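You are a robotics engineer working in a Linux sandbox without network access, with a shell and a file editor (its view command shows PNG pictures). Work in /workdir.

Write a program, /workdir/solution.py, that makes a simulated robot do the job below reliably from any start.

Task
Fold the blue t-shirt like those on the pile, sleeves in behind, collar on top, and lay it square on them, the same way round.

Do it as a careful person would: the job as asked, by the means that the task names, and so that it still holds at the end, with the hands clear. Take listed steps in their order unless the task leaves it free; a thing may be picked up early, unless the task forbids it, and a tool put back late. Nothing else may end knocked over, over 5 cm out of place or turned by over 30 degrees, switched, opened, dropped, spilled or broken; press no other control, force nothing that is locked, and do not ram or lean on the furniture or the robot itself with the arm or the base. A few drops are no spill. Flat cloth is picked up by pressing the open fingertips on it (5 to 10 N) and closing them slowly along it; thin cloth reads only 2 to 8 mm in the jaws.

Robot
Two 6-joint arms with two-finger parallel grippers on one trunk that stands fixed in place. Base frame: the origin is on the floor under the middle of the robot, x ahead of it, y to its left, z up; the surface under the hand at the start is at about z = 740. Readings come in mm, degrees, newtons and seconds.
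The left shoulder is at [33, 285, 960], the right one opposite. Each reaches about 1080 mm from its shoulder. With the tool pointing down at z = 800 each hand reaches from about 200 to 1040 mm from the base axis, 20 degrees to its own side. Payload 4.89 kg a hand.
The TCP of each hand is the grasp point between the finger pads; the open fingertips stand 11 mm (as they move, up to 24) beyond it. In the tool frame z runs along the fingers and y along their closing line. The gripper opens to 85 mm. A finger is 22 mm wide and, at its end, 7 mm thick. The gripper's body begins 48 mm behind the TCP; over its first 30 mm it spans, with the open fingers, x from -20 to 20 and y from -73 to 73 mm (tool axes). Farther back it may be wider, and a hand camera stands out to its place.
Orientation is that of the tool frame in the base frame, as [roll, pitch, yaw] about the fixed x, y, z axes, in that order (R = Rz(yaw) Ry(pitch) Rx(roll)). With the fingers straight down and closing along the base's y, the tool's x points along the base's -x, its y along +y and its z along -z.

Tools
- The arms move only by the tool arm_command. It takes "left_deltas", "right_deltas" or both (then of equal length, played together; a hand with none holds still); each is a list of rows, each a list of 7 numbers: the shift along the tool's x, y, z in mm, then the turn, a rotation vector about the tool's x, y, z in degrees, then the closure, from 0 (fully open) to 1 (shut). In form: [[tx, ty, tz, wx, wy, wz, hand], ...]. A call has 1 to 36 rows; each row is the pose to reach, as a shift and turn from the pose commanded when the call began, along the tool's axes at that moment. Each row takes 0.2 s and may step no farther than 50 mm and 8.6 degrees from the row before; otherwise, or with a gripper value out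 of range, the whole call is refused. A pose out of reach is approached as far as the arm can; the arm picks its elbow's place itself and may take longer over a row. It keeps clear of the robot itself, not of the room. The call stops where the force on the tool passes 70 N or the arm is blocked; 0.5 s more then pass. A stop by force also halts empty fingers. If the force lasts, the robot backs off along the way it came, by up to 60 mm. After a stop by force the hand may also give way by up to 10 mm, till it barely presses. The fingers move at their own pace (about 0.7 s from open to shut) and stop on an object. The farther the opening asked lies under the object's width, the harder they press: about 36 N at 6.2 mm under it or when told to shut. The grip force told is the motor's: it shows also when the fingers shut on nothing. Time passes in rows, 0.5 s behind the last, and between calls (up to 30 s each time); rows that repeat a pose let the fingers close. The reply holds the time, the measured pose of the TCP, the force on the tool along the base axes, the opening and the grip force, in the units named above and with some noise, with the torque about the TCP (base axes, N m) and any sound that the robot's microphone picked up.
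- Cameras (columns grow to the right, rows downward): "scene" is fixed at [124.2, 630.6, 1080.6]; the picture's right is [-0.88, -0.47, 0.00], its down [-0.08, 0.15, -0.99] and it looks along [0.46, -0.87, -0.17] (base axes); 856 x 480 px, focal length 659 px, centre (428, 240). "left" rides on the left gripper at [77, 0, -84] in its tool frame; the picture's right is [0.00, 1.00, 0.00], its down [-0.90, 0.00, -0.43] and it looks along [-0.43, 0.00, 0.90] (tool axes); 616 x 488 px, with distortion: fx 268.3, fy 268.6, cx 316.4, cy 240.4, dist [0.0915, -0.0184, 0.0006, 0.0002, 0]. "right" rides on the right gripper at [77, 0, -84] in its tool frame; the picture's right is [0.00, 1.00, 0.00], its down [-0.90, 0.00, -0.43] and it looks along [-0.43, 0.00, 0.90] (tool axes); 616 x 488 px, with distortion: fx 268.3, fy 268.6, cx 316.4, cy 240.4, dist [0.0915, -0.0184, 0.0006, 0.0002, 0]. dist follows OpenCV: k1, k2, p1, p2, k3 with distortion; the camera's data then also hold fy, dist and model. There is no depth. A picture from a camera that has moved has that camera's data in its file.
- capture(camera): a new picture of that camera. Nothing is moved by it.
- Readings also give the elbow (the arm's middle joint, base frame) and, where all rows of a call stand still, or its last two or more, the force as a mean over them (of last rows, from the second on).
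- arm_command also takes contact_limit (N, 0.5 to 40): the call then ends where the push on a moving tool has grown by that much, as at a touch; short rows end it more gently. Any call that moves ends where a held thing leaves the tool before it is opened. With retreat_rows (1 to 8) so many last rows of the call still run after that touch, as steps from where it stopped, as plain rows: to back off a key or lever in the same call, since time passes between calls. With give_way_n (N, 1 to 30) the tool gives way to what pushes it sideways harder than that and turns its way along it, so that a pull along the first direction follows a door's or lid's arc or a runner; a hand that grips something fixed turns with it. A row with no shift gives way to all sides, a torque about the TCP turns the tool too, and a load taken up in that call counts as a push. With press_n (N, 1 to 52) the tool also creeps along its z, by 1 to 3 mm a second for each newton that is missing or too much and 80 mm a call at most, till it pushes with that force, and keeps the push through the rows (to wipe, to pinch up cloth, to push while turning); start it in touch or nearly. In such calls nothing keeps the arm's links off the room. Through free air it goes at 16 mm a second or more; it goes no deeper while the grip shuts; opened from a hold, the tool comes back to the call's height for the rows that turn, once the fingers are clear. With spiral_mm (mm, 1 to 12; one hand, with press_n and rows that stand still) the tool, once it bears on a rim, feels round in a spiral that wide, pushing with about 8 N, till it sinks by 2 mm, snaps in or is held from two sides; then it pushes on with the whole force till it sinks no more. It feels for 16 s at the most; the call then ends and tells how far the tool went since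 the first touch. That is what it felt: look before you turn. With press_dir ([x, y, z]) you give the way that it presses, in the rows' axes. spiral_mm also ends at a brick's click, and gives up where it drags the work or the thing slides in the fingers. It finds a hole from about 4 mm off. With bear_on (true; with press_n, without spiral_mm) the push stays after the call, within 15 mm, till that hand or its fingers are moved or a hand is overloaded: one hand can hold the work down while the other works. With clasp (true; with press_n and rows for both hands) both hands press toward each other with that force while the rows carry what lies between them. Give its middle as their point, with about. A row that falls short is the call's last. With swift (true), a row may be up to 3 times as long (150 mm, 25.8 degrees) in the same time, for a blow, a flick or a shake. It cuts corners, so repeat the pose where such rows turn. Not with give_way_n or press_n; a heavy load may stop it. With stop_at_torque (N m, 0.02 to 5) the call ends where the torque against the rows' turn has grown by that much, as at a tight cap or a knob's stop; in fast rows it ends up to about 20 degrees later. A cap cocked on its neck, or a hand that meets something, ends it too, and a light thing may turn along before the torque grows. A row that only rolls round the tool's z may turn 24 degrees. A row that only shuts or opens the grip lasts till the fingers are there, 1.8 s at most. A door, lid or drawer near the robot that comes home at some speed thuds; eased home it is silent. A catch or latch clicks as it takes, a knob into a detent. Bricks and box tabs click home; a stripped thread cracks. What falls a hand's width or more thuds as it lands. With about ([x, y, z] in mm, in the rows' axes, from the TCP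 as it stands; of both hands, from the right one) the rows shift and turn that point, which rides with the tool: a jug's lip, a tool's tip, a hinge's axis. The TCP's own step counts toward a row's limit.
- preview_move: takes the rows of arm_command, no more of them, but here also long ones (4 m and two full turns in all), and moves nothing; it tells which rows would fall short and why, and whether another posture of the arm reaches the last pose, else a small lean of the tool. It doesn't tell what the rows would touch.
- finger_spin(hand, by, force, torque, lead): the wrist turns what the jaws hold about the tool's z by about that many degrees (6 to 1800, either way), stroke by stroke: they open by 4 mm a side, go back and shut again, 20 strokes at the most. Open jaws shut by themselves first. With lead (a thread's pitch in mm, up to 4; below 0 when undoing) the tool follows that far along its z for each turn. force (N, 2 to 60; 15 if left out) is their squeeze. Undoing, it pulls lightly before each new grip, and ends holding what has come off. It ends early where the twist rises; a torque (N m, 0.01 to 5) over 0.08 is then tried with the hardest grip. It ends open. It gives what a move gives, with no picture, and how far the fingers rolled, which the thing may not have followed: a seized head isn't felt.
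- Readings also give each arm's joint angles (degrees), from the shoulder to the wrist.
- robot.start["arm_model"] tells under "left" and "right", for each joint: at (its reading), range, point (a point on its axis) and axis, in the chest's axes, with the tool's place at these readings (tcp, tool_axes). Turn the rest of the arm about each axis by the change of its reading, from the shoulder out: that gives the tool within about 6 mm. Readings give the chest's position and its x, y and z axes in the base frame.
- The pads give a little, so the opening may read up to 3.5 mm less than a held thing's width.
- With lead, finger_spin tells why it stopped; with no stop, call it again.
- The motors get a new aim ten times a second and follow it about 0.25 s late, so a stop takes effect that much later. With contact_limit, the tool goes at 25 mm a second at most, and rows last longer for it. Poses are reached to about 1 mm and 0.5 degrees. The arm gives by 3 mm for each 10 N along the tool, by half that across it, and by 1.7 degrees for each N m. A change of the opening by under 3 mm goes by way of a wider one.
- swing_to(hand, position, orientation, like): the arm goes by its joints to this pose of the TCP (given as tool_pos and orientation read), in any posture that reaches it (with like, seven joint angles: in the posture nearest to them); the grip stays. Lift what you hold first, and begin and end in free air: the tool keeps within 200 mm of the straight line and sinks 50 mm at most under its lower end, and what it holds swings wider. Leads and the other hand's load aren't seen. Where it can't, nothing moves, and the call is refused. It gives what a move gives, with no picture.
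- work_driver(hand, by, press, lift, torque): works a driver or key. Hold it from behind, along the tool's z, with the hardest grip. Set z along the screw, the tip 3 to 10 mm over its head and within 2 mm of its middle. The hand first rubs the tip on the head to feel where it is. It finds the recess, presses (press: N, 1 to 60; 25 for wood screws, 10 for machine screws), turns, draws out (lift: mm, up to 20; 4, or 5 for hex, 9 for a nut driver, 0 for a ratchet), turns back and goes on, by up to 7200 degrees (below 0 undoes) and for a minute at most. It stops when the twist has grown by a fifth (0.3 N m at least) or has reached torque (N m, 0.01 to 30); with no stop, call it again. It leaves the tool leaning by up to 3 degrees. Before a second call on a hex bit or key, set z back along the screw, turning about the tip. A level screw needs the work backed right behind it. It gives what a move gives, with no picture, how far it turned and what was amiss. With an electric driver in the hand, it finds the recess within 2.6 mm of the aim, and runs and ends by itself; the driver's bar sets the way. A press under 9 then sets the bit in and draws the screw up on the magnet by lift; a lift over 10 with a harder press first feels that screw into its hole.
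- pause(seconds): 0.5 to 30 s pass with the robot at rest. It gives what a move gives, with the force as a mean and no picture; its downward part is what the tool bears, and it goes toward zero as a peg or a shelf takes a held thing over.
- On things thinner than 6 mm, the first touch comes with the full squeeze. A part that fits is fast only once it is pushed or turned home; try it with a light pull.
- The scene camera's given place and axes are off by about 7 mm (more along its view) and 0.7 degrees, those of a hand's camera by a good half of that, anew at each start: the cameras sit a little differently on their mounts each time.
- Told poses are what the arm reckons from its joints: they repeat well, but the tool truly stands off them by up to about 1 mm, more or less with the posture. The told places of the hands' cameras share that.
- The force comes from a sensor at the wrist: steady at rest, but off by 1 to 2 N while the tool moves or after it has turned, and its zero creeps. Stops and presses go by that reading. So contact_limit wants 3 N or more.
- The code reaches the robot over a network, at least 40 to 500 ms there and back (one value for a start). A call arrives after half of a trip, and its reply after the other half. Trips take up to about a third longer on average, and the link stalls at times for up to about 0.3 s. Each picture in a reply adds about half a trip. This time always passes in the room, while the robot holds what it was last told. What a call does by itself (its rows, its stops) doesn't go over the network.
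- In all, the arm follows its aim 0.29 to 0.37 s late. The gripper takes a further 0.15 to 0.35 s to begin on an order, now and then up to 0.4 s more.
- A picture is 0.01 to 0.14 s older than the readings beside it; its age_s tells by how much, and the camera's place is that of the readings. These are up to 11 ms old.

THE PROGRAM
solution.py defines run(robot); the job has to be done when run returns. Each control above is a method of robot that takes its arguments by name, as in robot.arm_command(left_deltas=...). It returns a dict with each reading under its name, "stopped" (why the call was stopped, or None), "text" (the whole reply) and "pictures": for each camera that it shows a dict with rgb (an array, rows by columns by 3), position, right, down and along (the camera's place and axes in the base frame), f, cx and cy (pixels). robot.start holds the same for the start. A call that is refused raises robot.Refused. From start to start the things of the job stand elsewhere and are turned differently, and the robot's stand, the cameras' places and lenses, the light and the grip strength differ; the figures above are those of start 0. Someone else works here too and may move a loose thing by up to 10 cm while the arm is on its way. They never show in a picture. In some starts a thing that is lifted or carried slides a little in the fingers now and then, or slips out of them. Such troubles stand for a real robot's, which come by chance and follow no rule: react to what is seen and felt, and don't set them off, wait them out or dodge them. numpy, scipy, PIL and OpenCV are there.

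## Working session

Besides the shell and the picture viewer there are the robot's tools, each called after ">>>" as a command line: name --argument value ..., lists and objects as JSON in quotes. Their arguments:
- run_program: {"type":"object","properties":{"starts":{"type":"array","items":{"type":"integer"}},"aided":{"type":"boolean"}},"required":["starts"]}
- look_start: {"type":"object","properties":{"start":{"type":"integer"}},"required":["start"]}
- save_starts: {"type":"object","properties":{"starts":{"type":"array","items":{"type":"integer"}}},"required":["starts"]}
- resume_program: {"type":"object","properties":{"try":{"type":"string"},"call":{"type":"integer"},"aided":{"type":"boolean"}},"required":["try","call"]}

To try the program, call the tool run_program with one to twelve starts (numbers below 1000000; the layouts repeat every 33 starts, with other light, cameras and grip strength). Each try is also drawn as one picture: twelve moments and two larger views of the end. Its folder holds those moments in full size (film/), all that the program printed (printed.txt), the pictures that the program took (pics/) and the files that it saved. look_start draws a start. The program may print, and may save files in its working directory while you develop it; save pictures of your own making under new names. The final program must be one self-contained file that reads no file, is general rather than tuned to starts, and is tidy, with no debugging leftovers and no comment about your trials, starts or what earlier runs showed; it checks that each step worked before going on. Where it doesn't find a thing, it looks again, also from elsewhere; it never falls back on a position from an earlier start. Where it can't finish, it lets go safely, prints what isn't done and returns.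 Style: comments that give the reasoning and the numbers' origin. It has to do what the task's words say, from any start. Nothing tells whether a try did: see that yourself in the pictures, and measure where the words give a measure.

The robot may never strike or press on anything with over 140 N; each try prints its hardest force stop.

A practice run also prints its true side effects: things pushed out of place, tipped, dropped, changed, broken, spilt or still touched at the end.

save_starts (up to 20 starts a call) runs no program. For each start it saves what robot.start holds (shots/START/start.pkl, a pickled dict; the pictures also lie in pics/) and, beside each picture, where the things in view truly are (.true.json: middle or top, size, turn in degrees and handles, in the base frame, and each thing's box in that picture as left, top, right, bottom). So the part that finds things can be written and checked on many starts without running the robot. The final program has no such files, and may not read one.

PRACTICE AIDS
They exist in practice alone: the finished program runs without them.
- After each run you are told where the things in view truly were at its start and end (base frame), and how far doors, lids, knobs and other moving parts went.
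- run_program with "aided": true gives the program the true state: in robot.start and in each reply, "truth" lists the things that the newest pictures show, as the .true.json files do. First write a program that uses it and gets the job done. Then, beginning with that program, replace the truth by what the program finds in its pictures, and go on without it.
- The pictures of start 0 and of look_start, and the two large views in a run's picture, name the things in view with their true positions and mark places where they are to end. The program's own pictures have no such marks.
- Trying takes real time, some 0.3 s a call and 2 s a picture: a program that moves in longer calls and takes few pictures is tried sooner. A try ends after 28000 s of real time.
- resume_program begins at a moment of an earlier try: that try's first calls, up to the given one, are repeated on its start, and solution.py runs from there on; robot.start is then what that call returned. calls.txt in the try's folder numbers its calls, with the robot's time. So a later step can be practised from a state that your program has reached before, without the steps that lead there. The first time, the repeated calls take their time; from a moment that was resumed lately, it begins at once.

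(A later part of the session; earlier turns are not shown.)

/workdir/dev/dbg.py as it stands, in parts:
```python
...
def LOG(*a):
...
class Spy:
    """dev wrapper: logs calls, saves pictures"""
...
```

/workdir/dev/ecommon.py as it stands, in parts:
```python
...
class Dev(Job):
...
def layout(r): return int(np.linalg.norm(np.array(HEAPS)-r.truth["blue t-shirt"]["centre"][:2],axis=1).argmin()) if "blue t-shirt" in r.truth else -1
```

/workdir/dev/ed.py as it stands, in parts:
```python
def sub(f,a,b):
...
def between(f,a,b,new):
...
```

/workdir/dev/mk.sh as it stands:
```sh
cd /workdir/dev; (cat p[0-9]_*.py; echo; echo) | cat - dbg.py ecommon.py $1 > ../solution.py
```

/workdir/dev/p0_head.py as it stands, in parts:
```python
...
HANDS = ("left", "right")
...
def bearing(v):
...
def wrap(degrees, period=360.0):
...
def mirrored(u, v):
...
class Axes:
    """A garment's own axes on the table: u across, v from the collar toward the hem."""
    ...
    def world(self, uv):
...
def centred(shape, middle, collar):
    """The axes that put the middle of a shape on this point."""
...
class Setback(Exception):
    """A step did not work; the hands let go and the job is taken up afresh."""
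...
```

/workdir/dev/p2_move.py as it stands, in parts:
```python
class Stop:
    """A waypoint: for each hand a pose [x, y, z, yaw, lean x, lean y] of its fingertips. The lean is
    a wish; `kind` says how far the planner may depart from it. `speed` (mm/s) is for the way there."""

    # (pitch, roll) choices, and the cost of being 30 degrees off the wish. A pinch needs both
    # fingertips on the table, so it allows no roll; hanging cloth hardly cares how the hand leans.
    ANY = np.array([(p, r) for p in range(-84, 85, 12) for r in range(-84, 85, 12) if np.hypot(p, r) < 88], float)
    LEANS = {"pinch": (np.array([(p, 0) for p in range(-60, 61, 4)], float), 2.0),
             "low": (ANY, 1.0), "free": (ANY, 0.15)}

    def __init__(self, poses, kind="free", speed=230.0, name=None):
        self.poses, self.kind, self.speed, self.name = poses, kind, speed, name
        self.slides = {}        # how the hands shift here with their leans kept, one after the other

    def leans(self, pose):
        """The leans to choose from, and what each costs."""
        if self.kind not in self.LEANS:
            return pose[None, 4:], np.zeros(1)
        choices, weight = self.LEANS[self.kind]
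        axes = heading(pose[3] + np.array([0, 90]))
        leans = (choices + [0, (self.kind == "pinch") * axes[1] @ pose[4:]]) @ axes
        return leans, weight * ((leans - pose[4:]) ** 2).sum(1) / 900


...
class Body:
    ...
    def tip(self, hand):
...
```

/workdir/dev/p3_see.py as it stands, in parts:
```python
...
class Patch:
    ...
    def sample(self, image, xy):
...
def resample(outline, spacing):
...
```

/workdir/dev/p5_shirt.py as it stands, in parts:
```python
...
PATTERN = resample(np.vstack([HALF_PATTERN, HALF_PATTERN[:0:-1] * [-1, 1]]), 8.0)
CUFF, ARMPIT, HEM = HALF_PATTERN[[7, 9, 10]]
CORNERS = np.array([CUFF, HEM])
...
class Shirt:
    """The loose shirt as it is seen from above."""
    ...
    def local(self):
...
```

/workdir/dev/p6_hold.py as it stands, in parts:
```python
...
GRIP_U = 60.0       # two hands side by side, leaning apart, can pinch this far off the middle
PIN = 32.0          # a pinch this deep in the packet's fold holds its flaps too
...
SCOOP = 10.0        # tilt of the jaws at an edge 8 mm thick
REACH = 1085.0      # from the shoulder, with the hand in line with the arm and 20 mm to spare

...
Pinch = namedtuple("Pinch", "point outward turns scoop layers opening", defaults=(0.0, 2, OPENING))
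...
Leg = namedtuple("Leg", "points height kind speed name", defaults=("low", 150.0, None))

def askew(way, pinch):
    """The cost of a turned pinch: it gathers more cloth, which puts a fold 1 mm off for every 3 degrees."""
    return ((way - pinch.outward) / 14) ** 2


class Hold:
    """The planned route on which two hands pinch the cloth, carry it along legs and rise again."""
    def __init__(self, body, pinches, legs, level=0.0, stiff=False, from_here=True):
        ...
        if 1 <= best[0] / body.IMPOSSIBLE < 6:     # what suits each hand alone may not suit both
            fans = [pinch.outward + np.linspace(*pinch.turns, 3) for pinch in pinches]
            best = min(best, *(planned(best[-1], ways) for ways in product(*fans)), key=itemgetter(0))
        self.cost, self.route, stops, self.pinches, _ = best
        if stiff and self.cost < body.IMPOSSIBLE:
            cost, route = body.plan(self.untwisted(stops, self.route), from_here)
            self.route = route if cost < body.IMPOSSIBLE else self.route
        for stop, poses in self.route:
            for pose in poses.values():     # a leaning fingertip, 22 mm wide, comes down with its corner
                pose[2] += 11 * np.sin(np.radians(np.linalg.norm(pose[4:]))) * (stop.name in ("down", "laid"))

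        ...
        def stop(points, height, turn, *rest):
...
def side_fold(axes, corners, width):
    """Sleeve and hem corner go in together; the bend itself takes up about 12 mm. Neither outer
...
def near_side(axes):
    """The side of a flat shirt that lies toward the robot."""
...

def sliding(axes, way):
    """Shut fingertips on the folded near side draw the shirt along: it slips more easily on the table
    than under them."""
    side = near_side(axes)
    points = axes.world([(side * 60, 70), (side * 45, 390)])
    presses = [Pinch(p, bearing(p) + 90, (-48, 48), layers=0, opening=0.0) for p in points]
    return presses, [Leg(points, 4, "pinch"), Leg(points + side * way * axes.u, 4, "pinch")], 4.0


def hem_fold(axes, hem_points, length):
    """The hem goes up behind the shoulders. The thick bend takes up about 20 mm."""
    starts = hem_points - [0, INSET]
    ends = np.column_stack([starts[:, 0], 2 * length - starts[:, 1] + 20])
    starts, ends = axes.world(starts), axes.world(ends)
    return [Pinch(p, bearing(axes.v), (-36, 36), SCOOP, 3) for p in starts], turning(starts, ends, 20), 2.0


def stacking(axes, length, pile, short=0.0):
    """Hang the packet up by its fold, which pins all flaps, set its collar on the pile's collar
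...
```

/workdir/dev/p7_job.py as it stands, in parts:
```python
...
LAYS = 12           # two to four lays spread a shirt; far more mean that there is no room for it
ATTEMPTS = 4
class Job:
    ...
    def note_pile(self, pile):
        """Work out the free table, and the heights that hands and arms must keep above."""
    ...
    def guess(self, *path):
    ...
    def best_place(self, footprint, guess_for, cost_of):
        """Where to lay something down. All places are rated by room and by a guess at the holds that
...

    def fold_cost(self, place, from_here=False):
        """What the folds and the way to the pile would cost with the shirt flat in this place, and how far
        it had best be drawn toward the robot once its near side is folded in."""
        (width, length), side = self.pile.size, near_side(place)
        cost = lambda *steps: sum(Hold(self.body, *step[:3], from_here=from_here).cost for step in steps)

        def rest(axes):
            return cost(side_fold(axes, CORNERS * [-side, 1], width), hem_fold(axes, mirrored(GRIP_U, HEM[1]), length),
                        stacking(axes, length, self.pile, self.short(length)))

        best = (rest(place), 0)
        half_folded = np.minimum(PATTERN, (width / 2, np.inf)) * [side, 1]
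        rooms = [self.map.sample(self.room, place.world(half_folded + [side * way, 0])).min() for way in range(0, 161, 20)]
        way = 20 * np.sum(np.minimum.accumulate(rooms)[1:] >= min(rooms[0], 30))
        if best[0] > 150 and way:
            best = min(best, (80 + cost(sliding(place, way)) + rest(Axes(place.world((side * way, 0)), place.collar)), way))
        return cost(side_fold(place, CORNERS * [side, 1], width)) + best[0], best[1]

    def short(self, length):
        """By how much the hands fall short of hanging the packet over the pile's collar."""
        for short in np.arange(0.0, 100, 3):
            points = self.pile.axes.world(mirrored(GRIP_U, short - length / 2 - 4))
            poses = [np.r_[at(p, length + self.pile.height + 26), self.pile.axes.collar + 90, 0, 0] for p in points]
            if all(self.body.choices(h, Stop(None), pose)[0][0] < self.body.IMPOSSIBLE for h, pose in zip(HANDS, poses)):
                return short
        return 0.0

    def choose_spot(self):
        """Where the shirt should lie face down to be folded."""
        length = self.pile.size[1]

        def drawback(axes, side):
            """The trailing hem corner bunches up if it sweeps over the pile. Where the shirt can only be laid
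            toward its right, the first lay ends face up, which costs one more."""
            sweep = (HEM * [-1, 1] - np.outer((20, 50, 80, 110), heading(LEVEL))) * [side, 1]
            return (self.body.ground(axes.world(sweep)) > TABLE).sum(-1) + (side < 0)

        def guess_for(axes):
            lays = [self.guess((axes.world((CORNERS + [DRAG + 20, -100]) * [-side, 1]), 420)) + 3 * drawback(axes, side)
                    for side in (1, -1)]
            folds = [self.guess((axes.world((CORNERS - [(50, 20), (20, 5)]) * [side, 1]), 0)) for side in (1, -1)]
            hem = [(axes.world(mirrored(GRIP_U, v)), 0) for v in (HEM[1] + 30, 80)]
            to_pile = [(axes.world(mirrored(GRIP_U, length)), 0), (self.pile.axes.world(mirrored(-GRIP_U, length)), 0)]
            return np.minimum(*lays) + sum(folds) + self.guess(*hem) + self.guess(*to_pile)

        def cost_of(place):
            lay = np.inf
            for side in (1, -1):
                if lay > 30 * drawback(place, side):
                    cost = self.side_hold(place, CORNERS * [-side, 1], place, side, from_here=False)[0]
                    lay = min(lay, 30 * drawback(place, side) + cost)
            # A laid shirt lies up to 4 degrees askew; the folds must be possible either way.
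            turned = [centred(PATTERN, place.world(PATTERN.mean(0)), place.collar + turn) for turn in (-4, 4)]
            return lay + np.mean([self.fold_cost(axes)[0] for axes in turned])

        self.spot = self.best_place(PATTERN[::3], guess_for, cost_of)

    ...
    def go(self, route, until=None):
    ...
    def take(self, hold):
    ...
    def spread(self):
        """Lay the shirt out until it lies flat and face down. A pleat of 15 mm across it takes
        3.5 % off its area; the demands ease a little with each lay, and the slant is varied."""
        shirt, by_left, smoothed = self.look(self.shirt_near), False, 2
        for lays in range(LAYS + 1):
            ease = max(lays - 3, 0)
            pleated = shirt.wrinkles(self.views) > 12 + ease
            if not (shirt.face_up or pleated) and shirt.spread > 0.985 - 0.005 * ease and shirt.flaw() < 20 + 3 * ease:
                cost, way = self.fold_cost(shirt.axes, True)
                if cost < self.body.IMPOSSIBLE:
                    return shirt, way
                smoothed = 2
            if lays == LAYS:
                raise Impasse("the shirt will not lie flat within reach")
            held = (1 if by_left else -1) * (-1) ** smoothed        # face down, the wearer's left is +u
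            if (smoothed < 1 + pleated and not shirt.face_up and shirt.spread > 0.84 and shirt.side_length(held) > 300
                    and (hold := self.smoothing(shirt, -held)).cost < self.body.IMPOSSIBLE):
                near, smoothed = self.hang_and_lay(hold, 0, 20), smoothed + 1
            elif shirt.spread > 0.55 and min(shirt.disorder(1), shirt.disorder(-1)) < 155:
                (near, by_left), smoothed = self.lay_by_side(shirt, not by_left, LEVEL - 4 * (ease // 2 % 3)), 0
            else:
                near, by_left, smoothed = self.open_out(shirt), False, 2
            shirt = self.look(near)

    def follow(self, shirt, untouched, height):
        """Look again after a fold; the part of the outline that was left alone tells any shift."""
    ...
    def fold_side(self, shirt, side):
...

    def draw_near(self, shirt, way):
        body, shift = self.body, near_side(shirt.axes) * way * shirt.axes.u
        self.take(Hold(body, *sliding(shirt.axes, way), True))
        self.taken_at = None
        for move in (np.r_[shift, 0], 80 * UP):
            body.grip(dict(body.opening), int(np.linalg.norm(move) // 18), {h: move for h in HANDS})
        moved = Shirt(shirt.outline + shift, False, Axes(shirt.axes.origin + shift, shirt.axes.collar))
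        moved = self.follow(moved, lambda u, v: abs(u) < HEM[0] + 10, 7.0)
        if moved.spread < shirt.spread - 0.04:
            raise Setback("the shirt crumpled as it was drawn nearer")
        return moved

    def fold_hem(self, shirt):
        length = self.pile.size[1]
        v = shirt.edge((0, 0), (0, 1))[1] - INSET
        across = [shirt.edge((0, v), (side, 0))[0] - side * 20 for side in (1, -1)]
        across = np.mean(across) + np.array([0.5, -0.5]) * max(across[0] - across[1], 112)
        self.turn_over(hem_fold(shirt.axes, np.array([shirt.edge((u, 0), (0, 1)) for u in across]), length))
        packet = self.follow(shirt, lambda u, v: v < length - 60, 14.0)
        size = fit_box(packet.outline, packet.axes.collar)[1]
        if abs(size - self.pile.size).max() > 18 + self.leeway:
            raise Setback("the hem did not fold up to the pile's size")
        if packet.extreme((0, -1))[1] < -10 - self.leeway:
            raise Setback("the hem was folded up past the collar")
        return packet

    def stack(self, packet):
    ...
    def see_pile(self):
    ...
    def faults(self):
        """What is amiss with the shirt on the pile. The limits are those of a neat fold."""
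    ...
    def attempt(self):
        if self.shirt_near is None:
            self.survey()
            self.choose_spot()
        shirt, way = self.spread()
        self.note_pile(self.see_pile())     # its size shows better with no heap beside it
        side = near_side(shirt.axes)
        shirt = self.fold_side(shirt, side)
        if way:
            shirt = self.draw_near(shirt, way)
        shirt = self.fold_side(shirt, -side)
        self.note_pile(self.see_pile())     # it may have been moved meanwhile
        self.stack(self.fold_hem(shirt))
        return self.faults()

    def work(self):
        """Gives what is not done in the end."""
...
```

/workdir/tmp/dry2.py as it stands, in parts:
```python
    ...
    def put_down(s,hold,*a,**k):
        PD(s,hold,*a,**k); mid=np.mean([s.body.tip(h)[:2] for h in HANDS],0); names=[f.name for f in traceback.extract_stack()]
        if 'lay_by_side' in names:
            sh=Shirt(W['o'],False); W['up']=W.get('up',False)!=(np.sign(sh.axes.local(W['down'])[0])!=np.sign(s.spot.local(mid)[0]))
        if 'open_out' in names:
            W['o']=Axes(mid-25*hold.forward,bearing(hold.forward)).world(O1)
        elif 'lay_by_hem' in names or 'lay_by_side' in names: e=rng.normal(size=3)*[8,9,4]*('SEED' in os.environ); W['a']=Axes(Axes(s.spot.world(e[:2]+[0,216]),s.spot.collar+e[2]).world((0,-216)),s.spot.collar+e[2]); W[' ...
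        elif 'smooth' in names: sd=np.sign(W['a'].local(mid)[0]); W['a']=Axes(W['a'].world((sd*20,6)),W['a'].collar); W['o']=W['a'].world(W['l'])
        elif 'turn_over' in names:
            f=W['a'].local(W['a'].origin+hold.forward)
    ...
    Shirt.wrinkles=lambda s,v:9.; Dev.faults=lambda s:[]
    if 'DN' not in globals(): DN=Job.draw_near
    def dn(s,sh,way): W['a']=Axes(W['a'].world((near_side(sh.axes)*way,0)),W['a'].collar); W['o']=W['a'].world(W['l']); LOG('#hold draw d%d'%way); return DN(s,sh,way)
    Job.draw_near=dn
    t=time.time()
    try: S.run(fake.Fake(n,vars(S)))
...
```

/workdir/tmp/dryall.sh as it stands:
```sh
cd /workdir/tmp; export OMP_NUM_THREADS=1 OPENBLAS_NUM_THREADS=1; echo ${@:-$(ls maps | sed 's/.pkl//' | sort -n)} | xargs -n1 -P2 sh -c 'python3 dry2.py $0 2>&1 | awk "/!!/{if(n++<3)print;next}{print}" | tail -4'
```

```bash
cd /workdir/dev; cat > /tmp/e.py <<'EOF'
from ed import *
sub('p6_hold.py','''            for pose in poses.values():     # a leaning fingertip, 22 mm wide, comes down with its corner
                pose[2] += 11 * np.sin(np.radians(np.linalg.norm(pose[4:]))) * (stop.name in ("down", "laid"))''','''            for pose in poses.values():
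                pose[2] += corner_drop(pose) * (stop.name in ("down", "laid"))''')
sub('p6_hold.py','''def askew(way, pinch):''','''def corner_drop(pose):
    """A leaning fingertip, 22 mm wide, comes down with its corner."""
    return 11 * np.sin(np.radians(np.linalg.norm(pose[4:])))


def askew(way, pinch):''')
between('p6_hold.py','def sliding(','def hem_fold(','''def sliding(axes, place, points):
    """Shut fingertips, pressed on folded cloth at these points, draw the shirt to another place:
    it slips more easily on the table than under them."""
    presses = [Pinch(p, bearing(p) + 90, (-48, 48), layers=0, opening=0.0) for p in axes.world(points)]
    return presses, [Leg(axes.world(points), 4, "pinch"), Leg(place.world(points), 4, "pinch", 90.0, "laid")], 4.0, True


''')
sub('p6_hold.py','''REACH = 1085.0 ''','''ON_FLAP = np.array([(60, 70), (45, 390)])       # where fingertips press to slide a shirt with one side folded in,
ON_STRIP = np.array([(0, 60), (0, 395)])        # and one with both
REACH = 1085.0 ''')
between('p7_job.py','    def fold_cost(','    def short(','''    def cost(self, *steps, from_here=False):
        return sum(Hold(self.body, *step[:3], from_here=from_here).cost for step in steps)

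    def last_steps(self, axes):
        length = self.pile.size[1]
        return hem_fold(axes, mirrored(GRIP_U, HEM[1]), length), stacking(axes, length, self.pile, self.short(length))

    def guess_last_steps(self, axes):
        hem = [(axes.world(mirrored(GRIP_U, v)), 0) for v in (HEM[1] + 30, 80)]
        fold = mirrored(GRIP_U, self.pile.size[1])
        return self.guess(*hem) + self.guess((axes.world(fold), 0), (self.pile.axes.world(fold[::-1]), 0))

    def fold_cost(self, place, from_here=False):
        """What the folds and the way to the pile would cost with the shirt flat in this place, and to
        where it had best be drawn, if at all, once its near side is folded in."""
        width, side = self.pile.size[0], near_side(place)

        def far_side_on(axes):
            return self.cost(side_fold(axes, CORNERS * [-side, 1], width), *self.last_steps(axes), from_here=from_here)

        best = (far_side_on(place), None)
        half_folded = np.minimum(PATTERN, (width / 2, np.inf)) * [side, 1]
        rooms = [self.map.sample(self.room, place.world(half_folded + [side * way, 0])).min() for way in range(0, 161, 20)]
        way = 20 * np.sum(np.minimum.accumulate(rooms)[1:] >= min(rooms[0], 30))
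        if best[0] > 150 and way:
            nearer = Axes(place.world((side * way, 0)), place.collar)
            cost = 80 + self.cost(sliding(place, nearer, ON_FLAP * [side, 1]), from_here=from_here) + far_side_on(nearer)
            best = min(best, (cost, nearer), key=itemgetter(0))
        return self.cost(side_fold(place, CORNERS * [side, 1], width), from_here=from_here) + best[0], best[1]

''')
between('p7_job.py','''        length = self.pile.size[1]

        def drawback''','        def drawback','')
between('p7_job.py','''            hem = [(axes.world(mirrored(GRIP_U, v)), 0) for v in (HEM[1] + 30, 80)]
            to_pile''','        def cost_of(place)','''            return np.minimum(*lays) + sum(folds) + self.guess_last_steps(axes)

''')
sub('p7_job.py','''                cost, way = self.fold_cost(shirt.axes, True)
                if cost < self.body.IMPOSSIBLE:
                    return shirt, way''','''                cost, nearer = self.fold_cost(shirt.axes, True)
                if cost < self.body.IMPOSSIBLE:
                    return shirt, nearer''')
between('p7_job.py','    def draw_near(','    def fold_hem(','''    def slide(self, shirt, place, points):
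        hold = Hold(self.body, *sliding(shirt.axes, place, points))
        self.take(hold)
        self.taken_at = None
        # Half a millimetre deeper than the press, the fingertips stay in touch although poses are 1 mm off.
        pressed = {h: self.body.tip(h)[2] - corner_drop(self.body.pose(h)) - 0.5 for h in HANDS}
        for _, poses in hold.route[:-1]:
            for h, pose in poses.items():
                pose[2] = pressed[h] + corner_drop(pose)
        self.go(hold.route, "laid")
        self.go(hold.route)
        moved = self.follow(Shirt(place.world(shirt.local()), False, place), lambda u, v: abs(u) < HEM[0] + 10, 7.0)
        if abs(moved.spread - shirt.spread) > 0.04:
            raise Setback("the shirt lost its shape as it was slid")
        return moved

    def bring_round(self, strip):
        """Hands that stand side by side pinch upright and hold all layers. If that gains much, the
        strip is slid to where they stand best for the hem and for the way to the pile."""
        footprint, now = resample(strip.local(), 25), strip.axes

        def blocked(axes):
            start, end = (a.world(ON_STRIP.mean(0)) for a in (now, axes))
            way = [centred(ON_STRIP, start + k * (end - start), now.collar + k * wrap(axes.collar - now.collar))
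                   for k in np.linspace(0.2, 1, 5)]
            return np.any([self.map.sample(self.room, a.world(footprint)).min(-1) < 12 for a in way], 0) * self.body.IMPOSSIBLE

        def guess_for(axes):
            return blocked(axes) + self.guess_last_steps(axes) + self.guess(*[(a.world(ON_STRIP), 0) for a in (now, axes)])

        def cost_of(place):
            return blocked(place) + 2 * self.cost(*self.last_steps(place)) + self.cost(sliding(now, place, ON_STRIP))

        place = self.best_place(footprint, guess_for, cost_of)
        worthwhile = cost_of(place) + 20 < 2 * self.cost(*self.last_steps(now))
        return self.slide(strip, place, ON_STRIP) if worthwhile else strip

''')
between('p7_job.py','        shirt, way = self.spread()','        return self.faults()','''        shirt, nearer = self.spread()
        self.note_pile(self.see_pile())     # its size shows better with no heap beside it
        side = near_side(shirt.axes)
        shirt = self.fold_side(shirt, side)
        if nearer:
            shirt = self.slide(shirt, nearer, ON_FLAP * [side, 1])
        strip = self.fold_side(shirt, -side)
        self.note_pile(self.see_pile())     # it may have been moved meanwhile
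        self.stack(self.fold_hem(self.bring_round(strip)))
''')
sub('p2_move.py','for p in range(-60, 61, 4)], float), 2.0)','for p in range(-60, 61, 4)], float), 3.0)')
s=open('/workdir/tmp/dry2.py').read()
i=s.index("    if 'DN' not in"); j=s.index("    t=time.time()")
s=s[:i]+'''    if 'DN' not in globals(): DN=Job.slide
    def dn(s,sh,place,pts): W['o']=place.world(sh.axes.local(W['o'])); W['a']=Axes(place.world(sh.axes.local(W['a'].origin)),W['a'].collar+place.collar-sh.axes.collar); LOG('#hold draw @%d'%place.collar); return DN(s,sh,place,pts)
    Job.slide=dn
'''+s[j:]
s=s.replace("elif 'smooth' in names","elif 'hang_and_lay' in names")
open('/workdir/tmp/dry2.py','w').write(s)
EOF
PYTHONPATH=. python3 /tmp/e.py; cat > e29.py <<'EOF'
def run(robot):
    global LAYS,ATTEMPTS,PIN
    r=Spy(robot); PIN=(32.,40.)[layout(r)%2]; LOG("#V",PIN); LAYS,ATTEMPTS=7,1; Dev(r).work()
EOF
sh mk.sh e29.py; time SEED=1 sh ../tmp/dryall.sh 4 5 6 7 8 9 13 14 24 25 30 32 2>&1 | cut -c1-200
```

```text
4 26s [699, -384] 280.0 cpu 11.8 3.9 5.3 1.1 1.1 @220 0.9 6.5 5.5 t=162.4
5 56s [566, -499] 260.0 cpu 27.3 9.1 4.1 1.4 4.0 @220 0.9 5.7 7.4 t=168.4
6 46s [650, -488] 280.0 cpu 22.0 5.4 18.2 2.3 1.2 @220 1.0 6.2 8.1 t=169.4
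8 26s [667, -348] 270.0 cpu 15.7 3.5 1.3 1.2 1.1 @210 1.0 5.5 4.9 t=162.8
9 31s [755, -352] 280.0 cpu 20.6 4.6 7.9 1.1 10.6 @240 0.8 7.6 9.5 t=164.0
7 78s [986, -77] 350.0 cpu 61.5 4.6 32.3 4.0 13.2 @210 6.6 31.4 6.4 t=163.8
13 22s [653, -341] 250.0 cpu 13.4 3.6 6.6 1.1 22.8 @220 0.8 8.4 6.7 t=166.2
14 38s [592, -427] 240.0 cpu 26.3 12.3 19.6 1.2 @236 0.6 15.1 5.4 10.6 t=166.4
25 32s [667, -403] 270.0 cpu 20.0 4.8 1.3 1.2 1.2 @200 1.1 4.4 4.6 t=160.8
24 53s [701, -511] 270.0 cpu 35.3 6.0 15.3 1.2 3.6 @200 1.2 4.8 4.5 t=166.2
30 30s [617, -432] 280.0 cpu 13.0 5.1 6.5 1.2 1.1 @220 0.9 7.1 5.1 t=164.6
32 44s [677, -351] 260.0 cpu 15.2 2.6 7.1 1.2 2.7 @230 0.8 5.6 9.4 t=166.2
real	4m12.662s
user	8m2.219s
sys	0m2.607s
```

```bash
cd /workdir; ls; wc -l dev/p[0-9]_*.py solution.py; cat dev/e29.py; cat dev/ecommon.py
```

```text
dev
pics
runs
shots
solution.py
start0
tmp
    99 dev/p0_head.py
    69 dev/p1_arm.py
   236 dev/p2_move.py
   154 dev/p3_see.py
    91 dev/p4_scene.py
   102 dev/p5_shirt.py
   265 dev/p6_hold.py
   518 dev/p7_job.py
  1623 solution.py
  3157 total
def run(robot):
    global LAYS,ATTEMPTS,PIN
    r=Spy(robot); PIN=(32.,40.)[layout(r)%2]; LOG("#V",PIN); LAYS,ATTEMPTS=7,1; Dev(r).work()
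import inspect as _insp
R1=lambda v:np.round(np.asarray(v,float)).astype(int).tolist()
def dump(name,**k): _pickle.dump(k,open(name+".pk","wb"))
def why(b,route):
    for i,(st,p) in enumerate(route):
        B=[];out=[]
        for h in HANDS:
            a=b.arms[h]; sp,spin,bend,balls=a.posture(p[h][:3],leaned(p[h][3],p[h][None,4:])); B.append(balls)
            rough=a.side*(p[h][3]-bearing(p[h][:3]-a.base))-12; spin=rough+wrap(spin-rough); up=balls[:,2:-5]
            room=(up[...,2]-Arm.RADII[2:-5]-b.ground(up[...,:2]))[0]; post=(np.hypot(balls[...,0]-a.base[0],balls[...,1])-Arm.RADII-50).min()
            out+=[(h,k,round(float(v))) for k,v in dict(reach=6-sp[0],spin=abs(spin[0])-168,bend=100*(.3-bend[0]),post=-post,**{"room%d"%(room.argmin()+2):3-room.min()}).items() if v>0]
        g=gaps_between(*B)[0,0]
        if out or g<8: LOG("#why",i,st.name,st.kind,out,"gap %.0f"%g,[R1(p[h]) for h in HANDS])
class Dev(Job):
    def survey(s):
        Job.survey(s); p=s.pile; LOG("#pile",R1(p.axes.origin),round(p.axes.collar,1),R1(p.size),p.height); dump("corr",**s.corrections)
    def choose_spot(s,*a):
        t=_time.process_time(); r=Job.choose_spot(s,*a); LOG("#spot",R1(s.spot.origin),s.spot.collar,"cpu %.1f"%(_time.process_time()-t)); return r
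    def take(s,hold):
        LOG("#hold",_insp.stack()[2].function,round(hold.cost,1),"ways",",".join("%s%.0f"%(h[0],wrap(bearing(-x)-p.outward)) for h,x,p in hold.pinches),[(st.name,[R1(p[h]) for h in HANDS]) for st,p in hold.route if st.name in("down","laid")])
        if hold.cost>=1000: why(s.body,hold.route)
        if __import__("os").environ.get("ROUTE")==_insp.stack()[1].function: [print(st.name,st.kind,[R1(p[h]) for h in HANDS]) for st,p in hold.route]
        dump("h%03d"%s.robot.n,pts=[(st.name,[p[h].copy() for h in HANDS]) for st,p in hold.route if st.name in("down","laid")],shifts={h:x for h,x,_ in hold.pinches})
        Job.take(s,hold); LOG("#width",[s.body.now[h+"_gripper_width"] for h in HANDS])
    def tauten(s,most):
        d=lambda:round(np.linalg.norm(s.body.tip("left")-s.body.tip("right"))); a=d(); w=Job.tauten(s,most); LOG("#taut",a,d(),bool(s.body.now["stopped"])); return w
    def carry(s,hold,until):
        names=[f.function for f in _insp.stack()]
        Job.carry(s,hold,until)
        if "stack" in names: LOG("#"+until,s.robot.n); until=="above" and s.robot.capture(camera="scene")
    def note(s,sh):
        dump("s%03d"%s.robot.n,outline=sh.outline,origin=sh.axes.origin,collar=sh.axes.collar)
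        LOG("#shirt",s.robot.n,R1(sh.axes.origin),round(sh.axes.collar,1),"spread %.3f misfit %.1f flaw %.0f"%(sh.spread,getattr(sh,"misfit",0),sh.flaw()),sh.face_up,"L",R1([sh.edge(np.array([u,0]),(0,1))[1] for u in(-50,0,50)]),"W",R1([[sh.edge(np.array([0,v]),(k,0))[0] for k in(-1,1)] for v in(60,120,190,280,370) if v<sh.local()[:,1].max()]))
        return sh
    def look(s,near): sh=Job.look(s,near); LOG("#wr %.1f"%sh.wrinkles(s.views)); return s.note(sh)
    def lay_by_side(s,sh,l,sl):
        s.vary(); r=Job.lay_by_side(s,sh,l,sl); LOG("#lay","B" if r[1] else "A"); return r
    def vary(s): pass
    def pile_views(s): s.pv=Job.pile_views(s); return s.pv
    def let_go(s): LOG("#!",__import__("sys").exc_info()[1]); Job.let_go(s)
    def follow(s,*a): return s.note(Job.follow(s,*a))
    def faults(s):
        r=Job.faults(s); LOG("#! faults",r); p=s.pile; f=Folded(s.pv,p.axes.origin)
        LOG("#final",R1(p.axes.local(f.axes.origin)),"ang %.1f"%wrap(f.axes.collar-p.axes.collar),R1(f.size),"h",f.height,"full %.2f"%f.fullness,"print",len(f.print),R1(p.axes.local(f.print.mean(0))) if len(f.print) else None,{k:s.robot.truth["blue t-shirt"][k] for k in("top_z",)} if s.robot.truth else "")
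        if s.robot.truth: LOG("#corners",R1(p.axes.local(np.array(s.robot.truth["blue t-shirt"]["own_corners"])[:,:2])),R1(p.axes.local(s.robot.truth["blue t-shirt"]["neck"][:2])))
        s.robot.capture(camera="scene"); return r
HEAPS=[[524,-29],[464,-84],[785,-289],[517,12],[478,-126],[486,-219],[558,-231],[666,-31],[501,-63],[660,-90],[780,-110],[367,-36],[484,-65],[385,-196],[394,-306],[742,133],[494,-42],[529,-119],[567,-41],[486,-29],[429,-45],[587,-160],[629,281],[602,-131],[473,-185],[437,-137],[488,-36],[407,-183],[522,-182],[849,283],[537,-164],[756,-18],[621,-78]]
def layout(r): return int(np.linalg.norm(np.array(HEAPS)-r.truth["blue t-shirt"]["centre"][:2],axis=1).argmin()) if "blue t-shirt" in r.truth else -1
```

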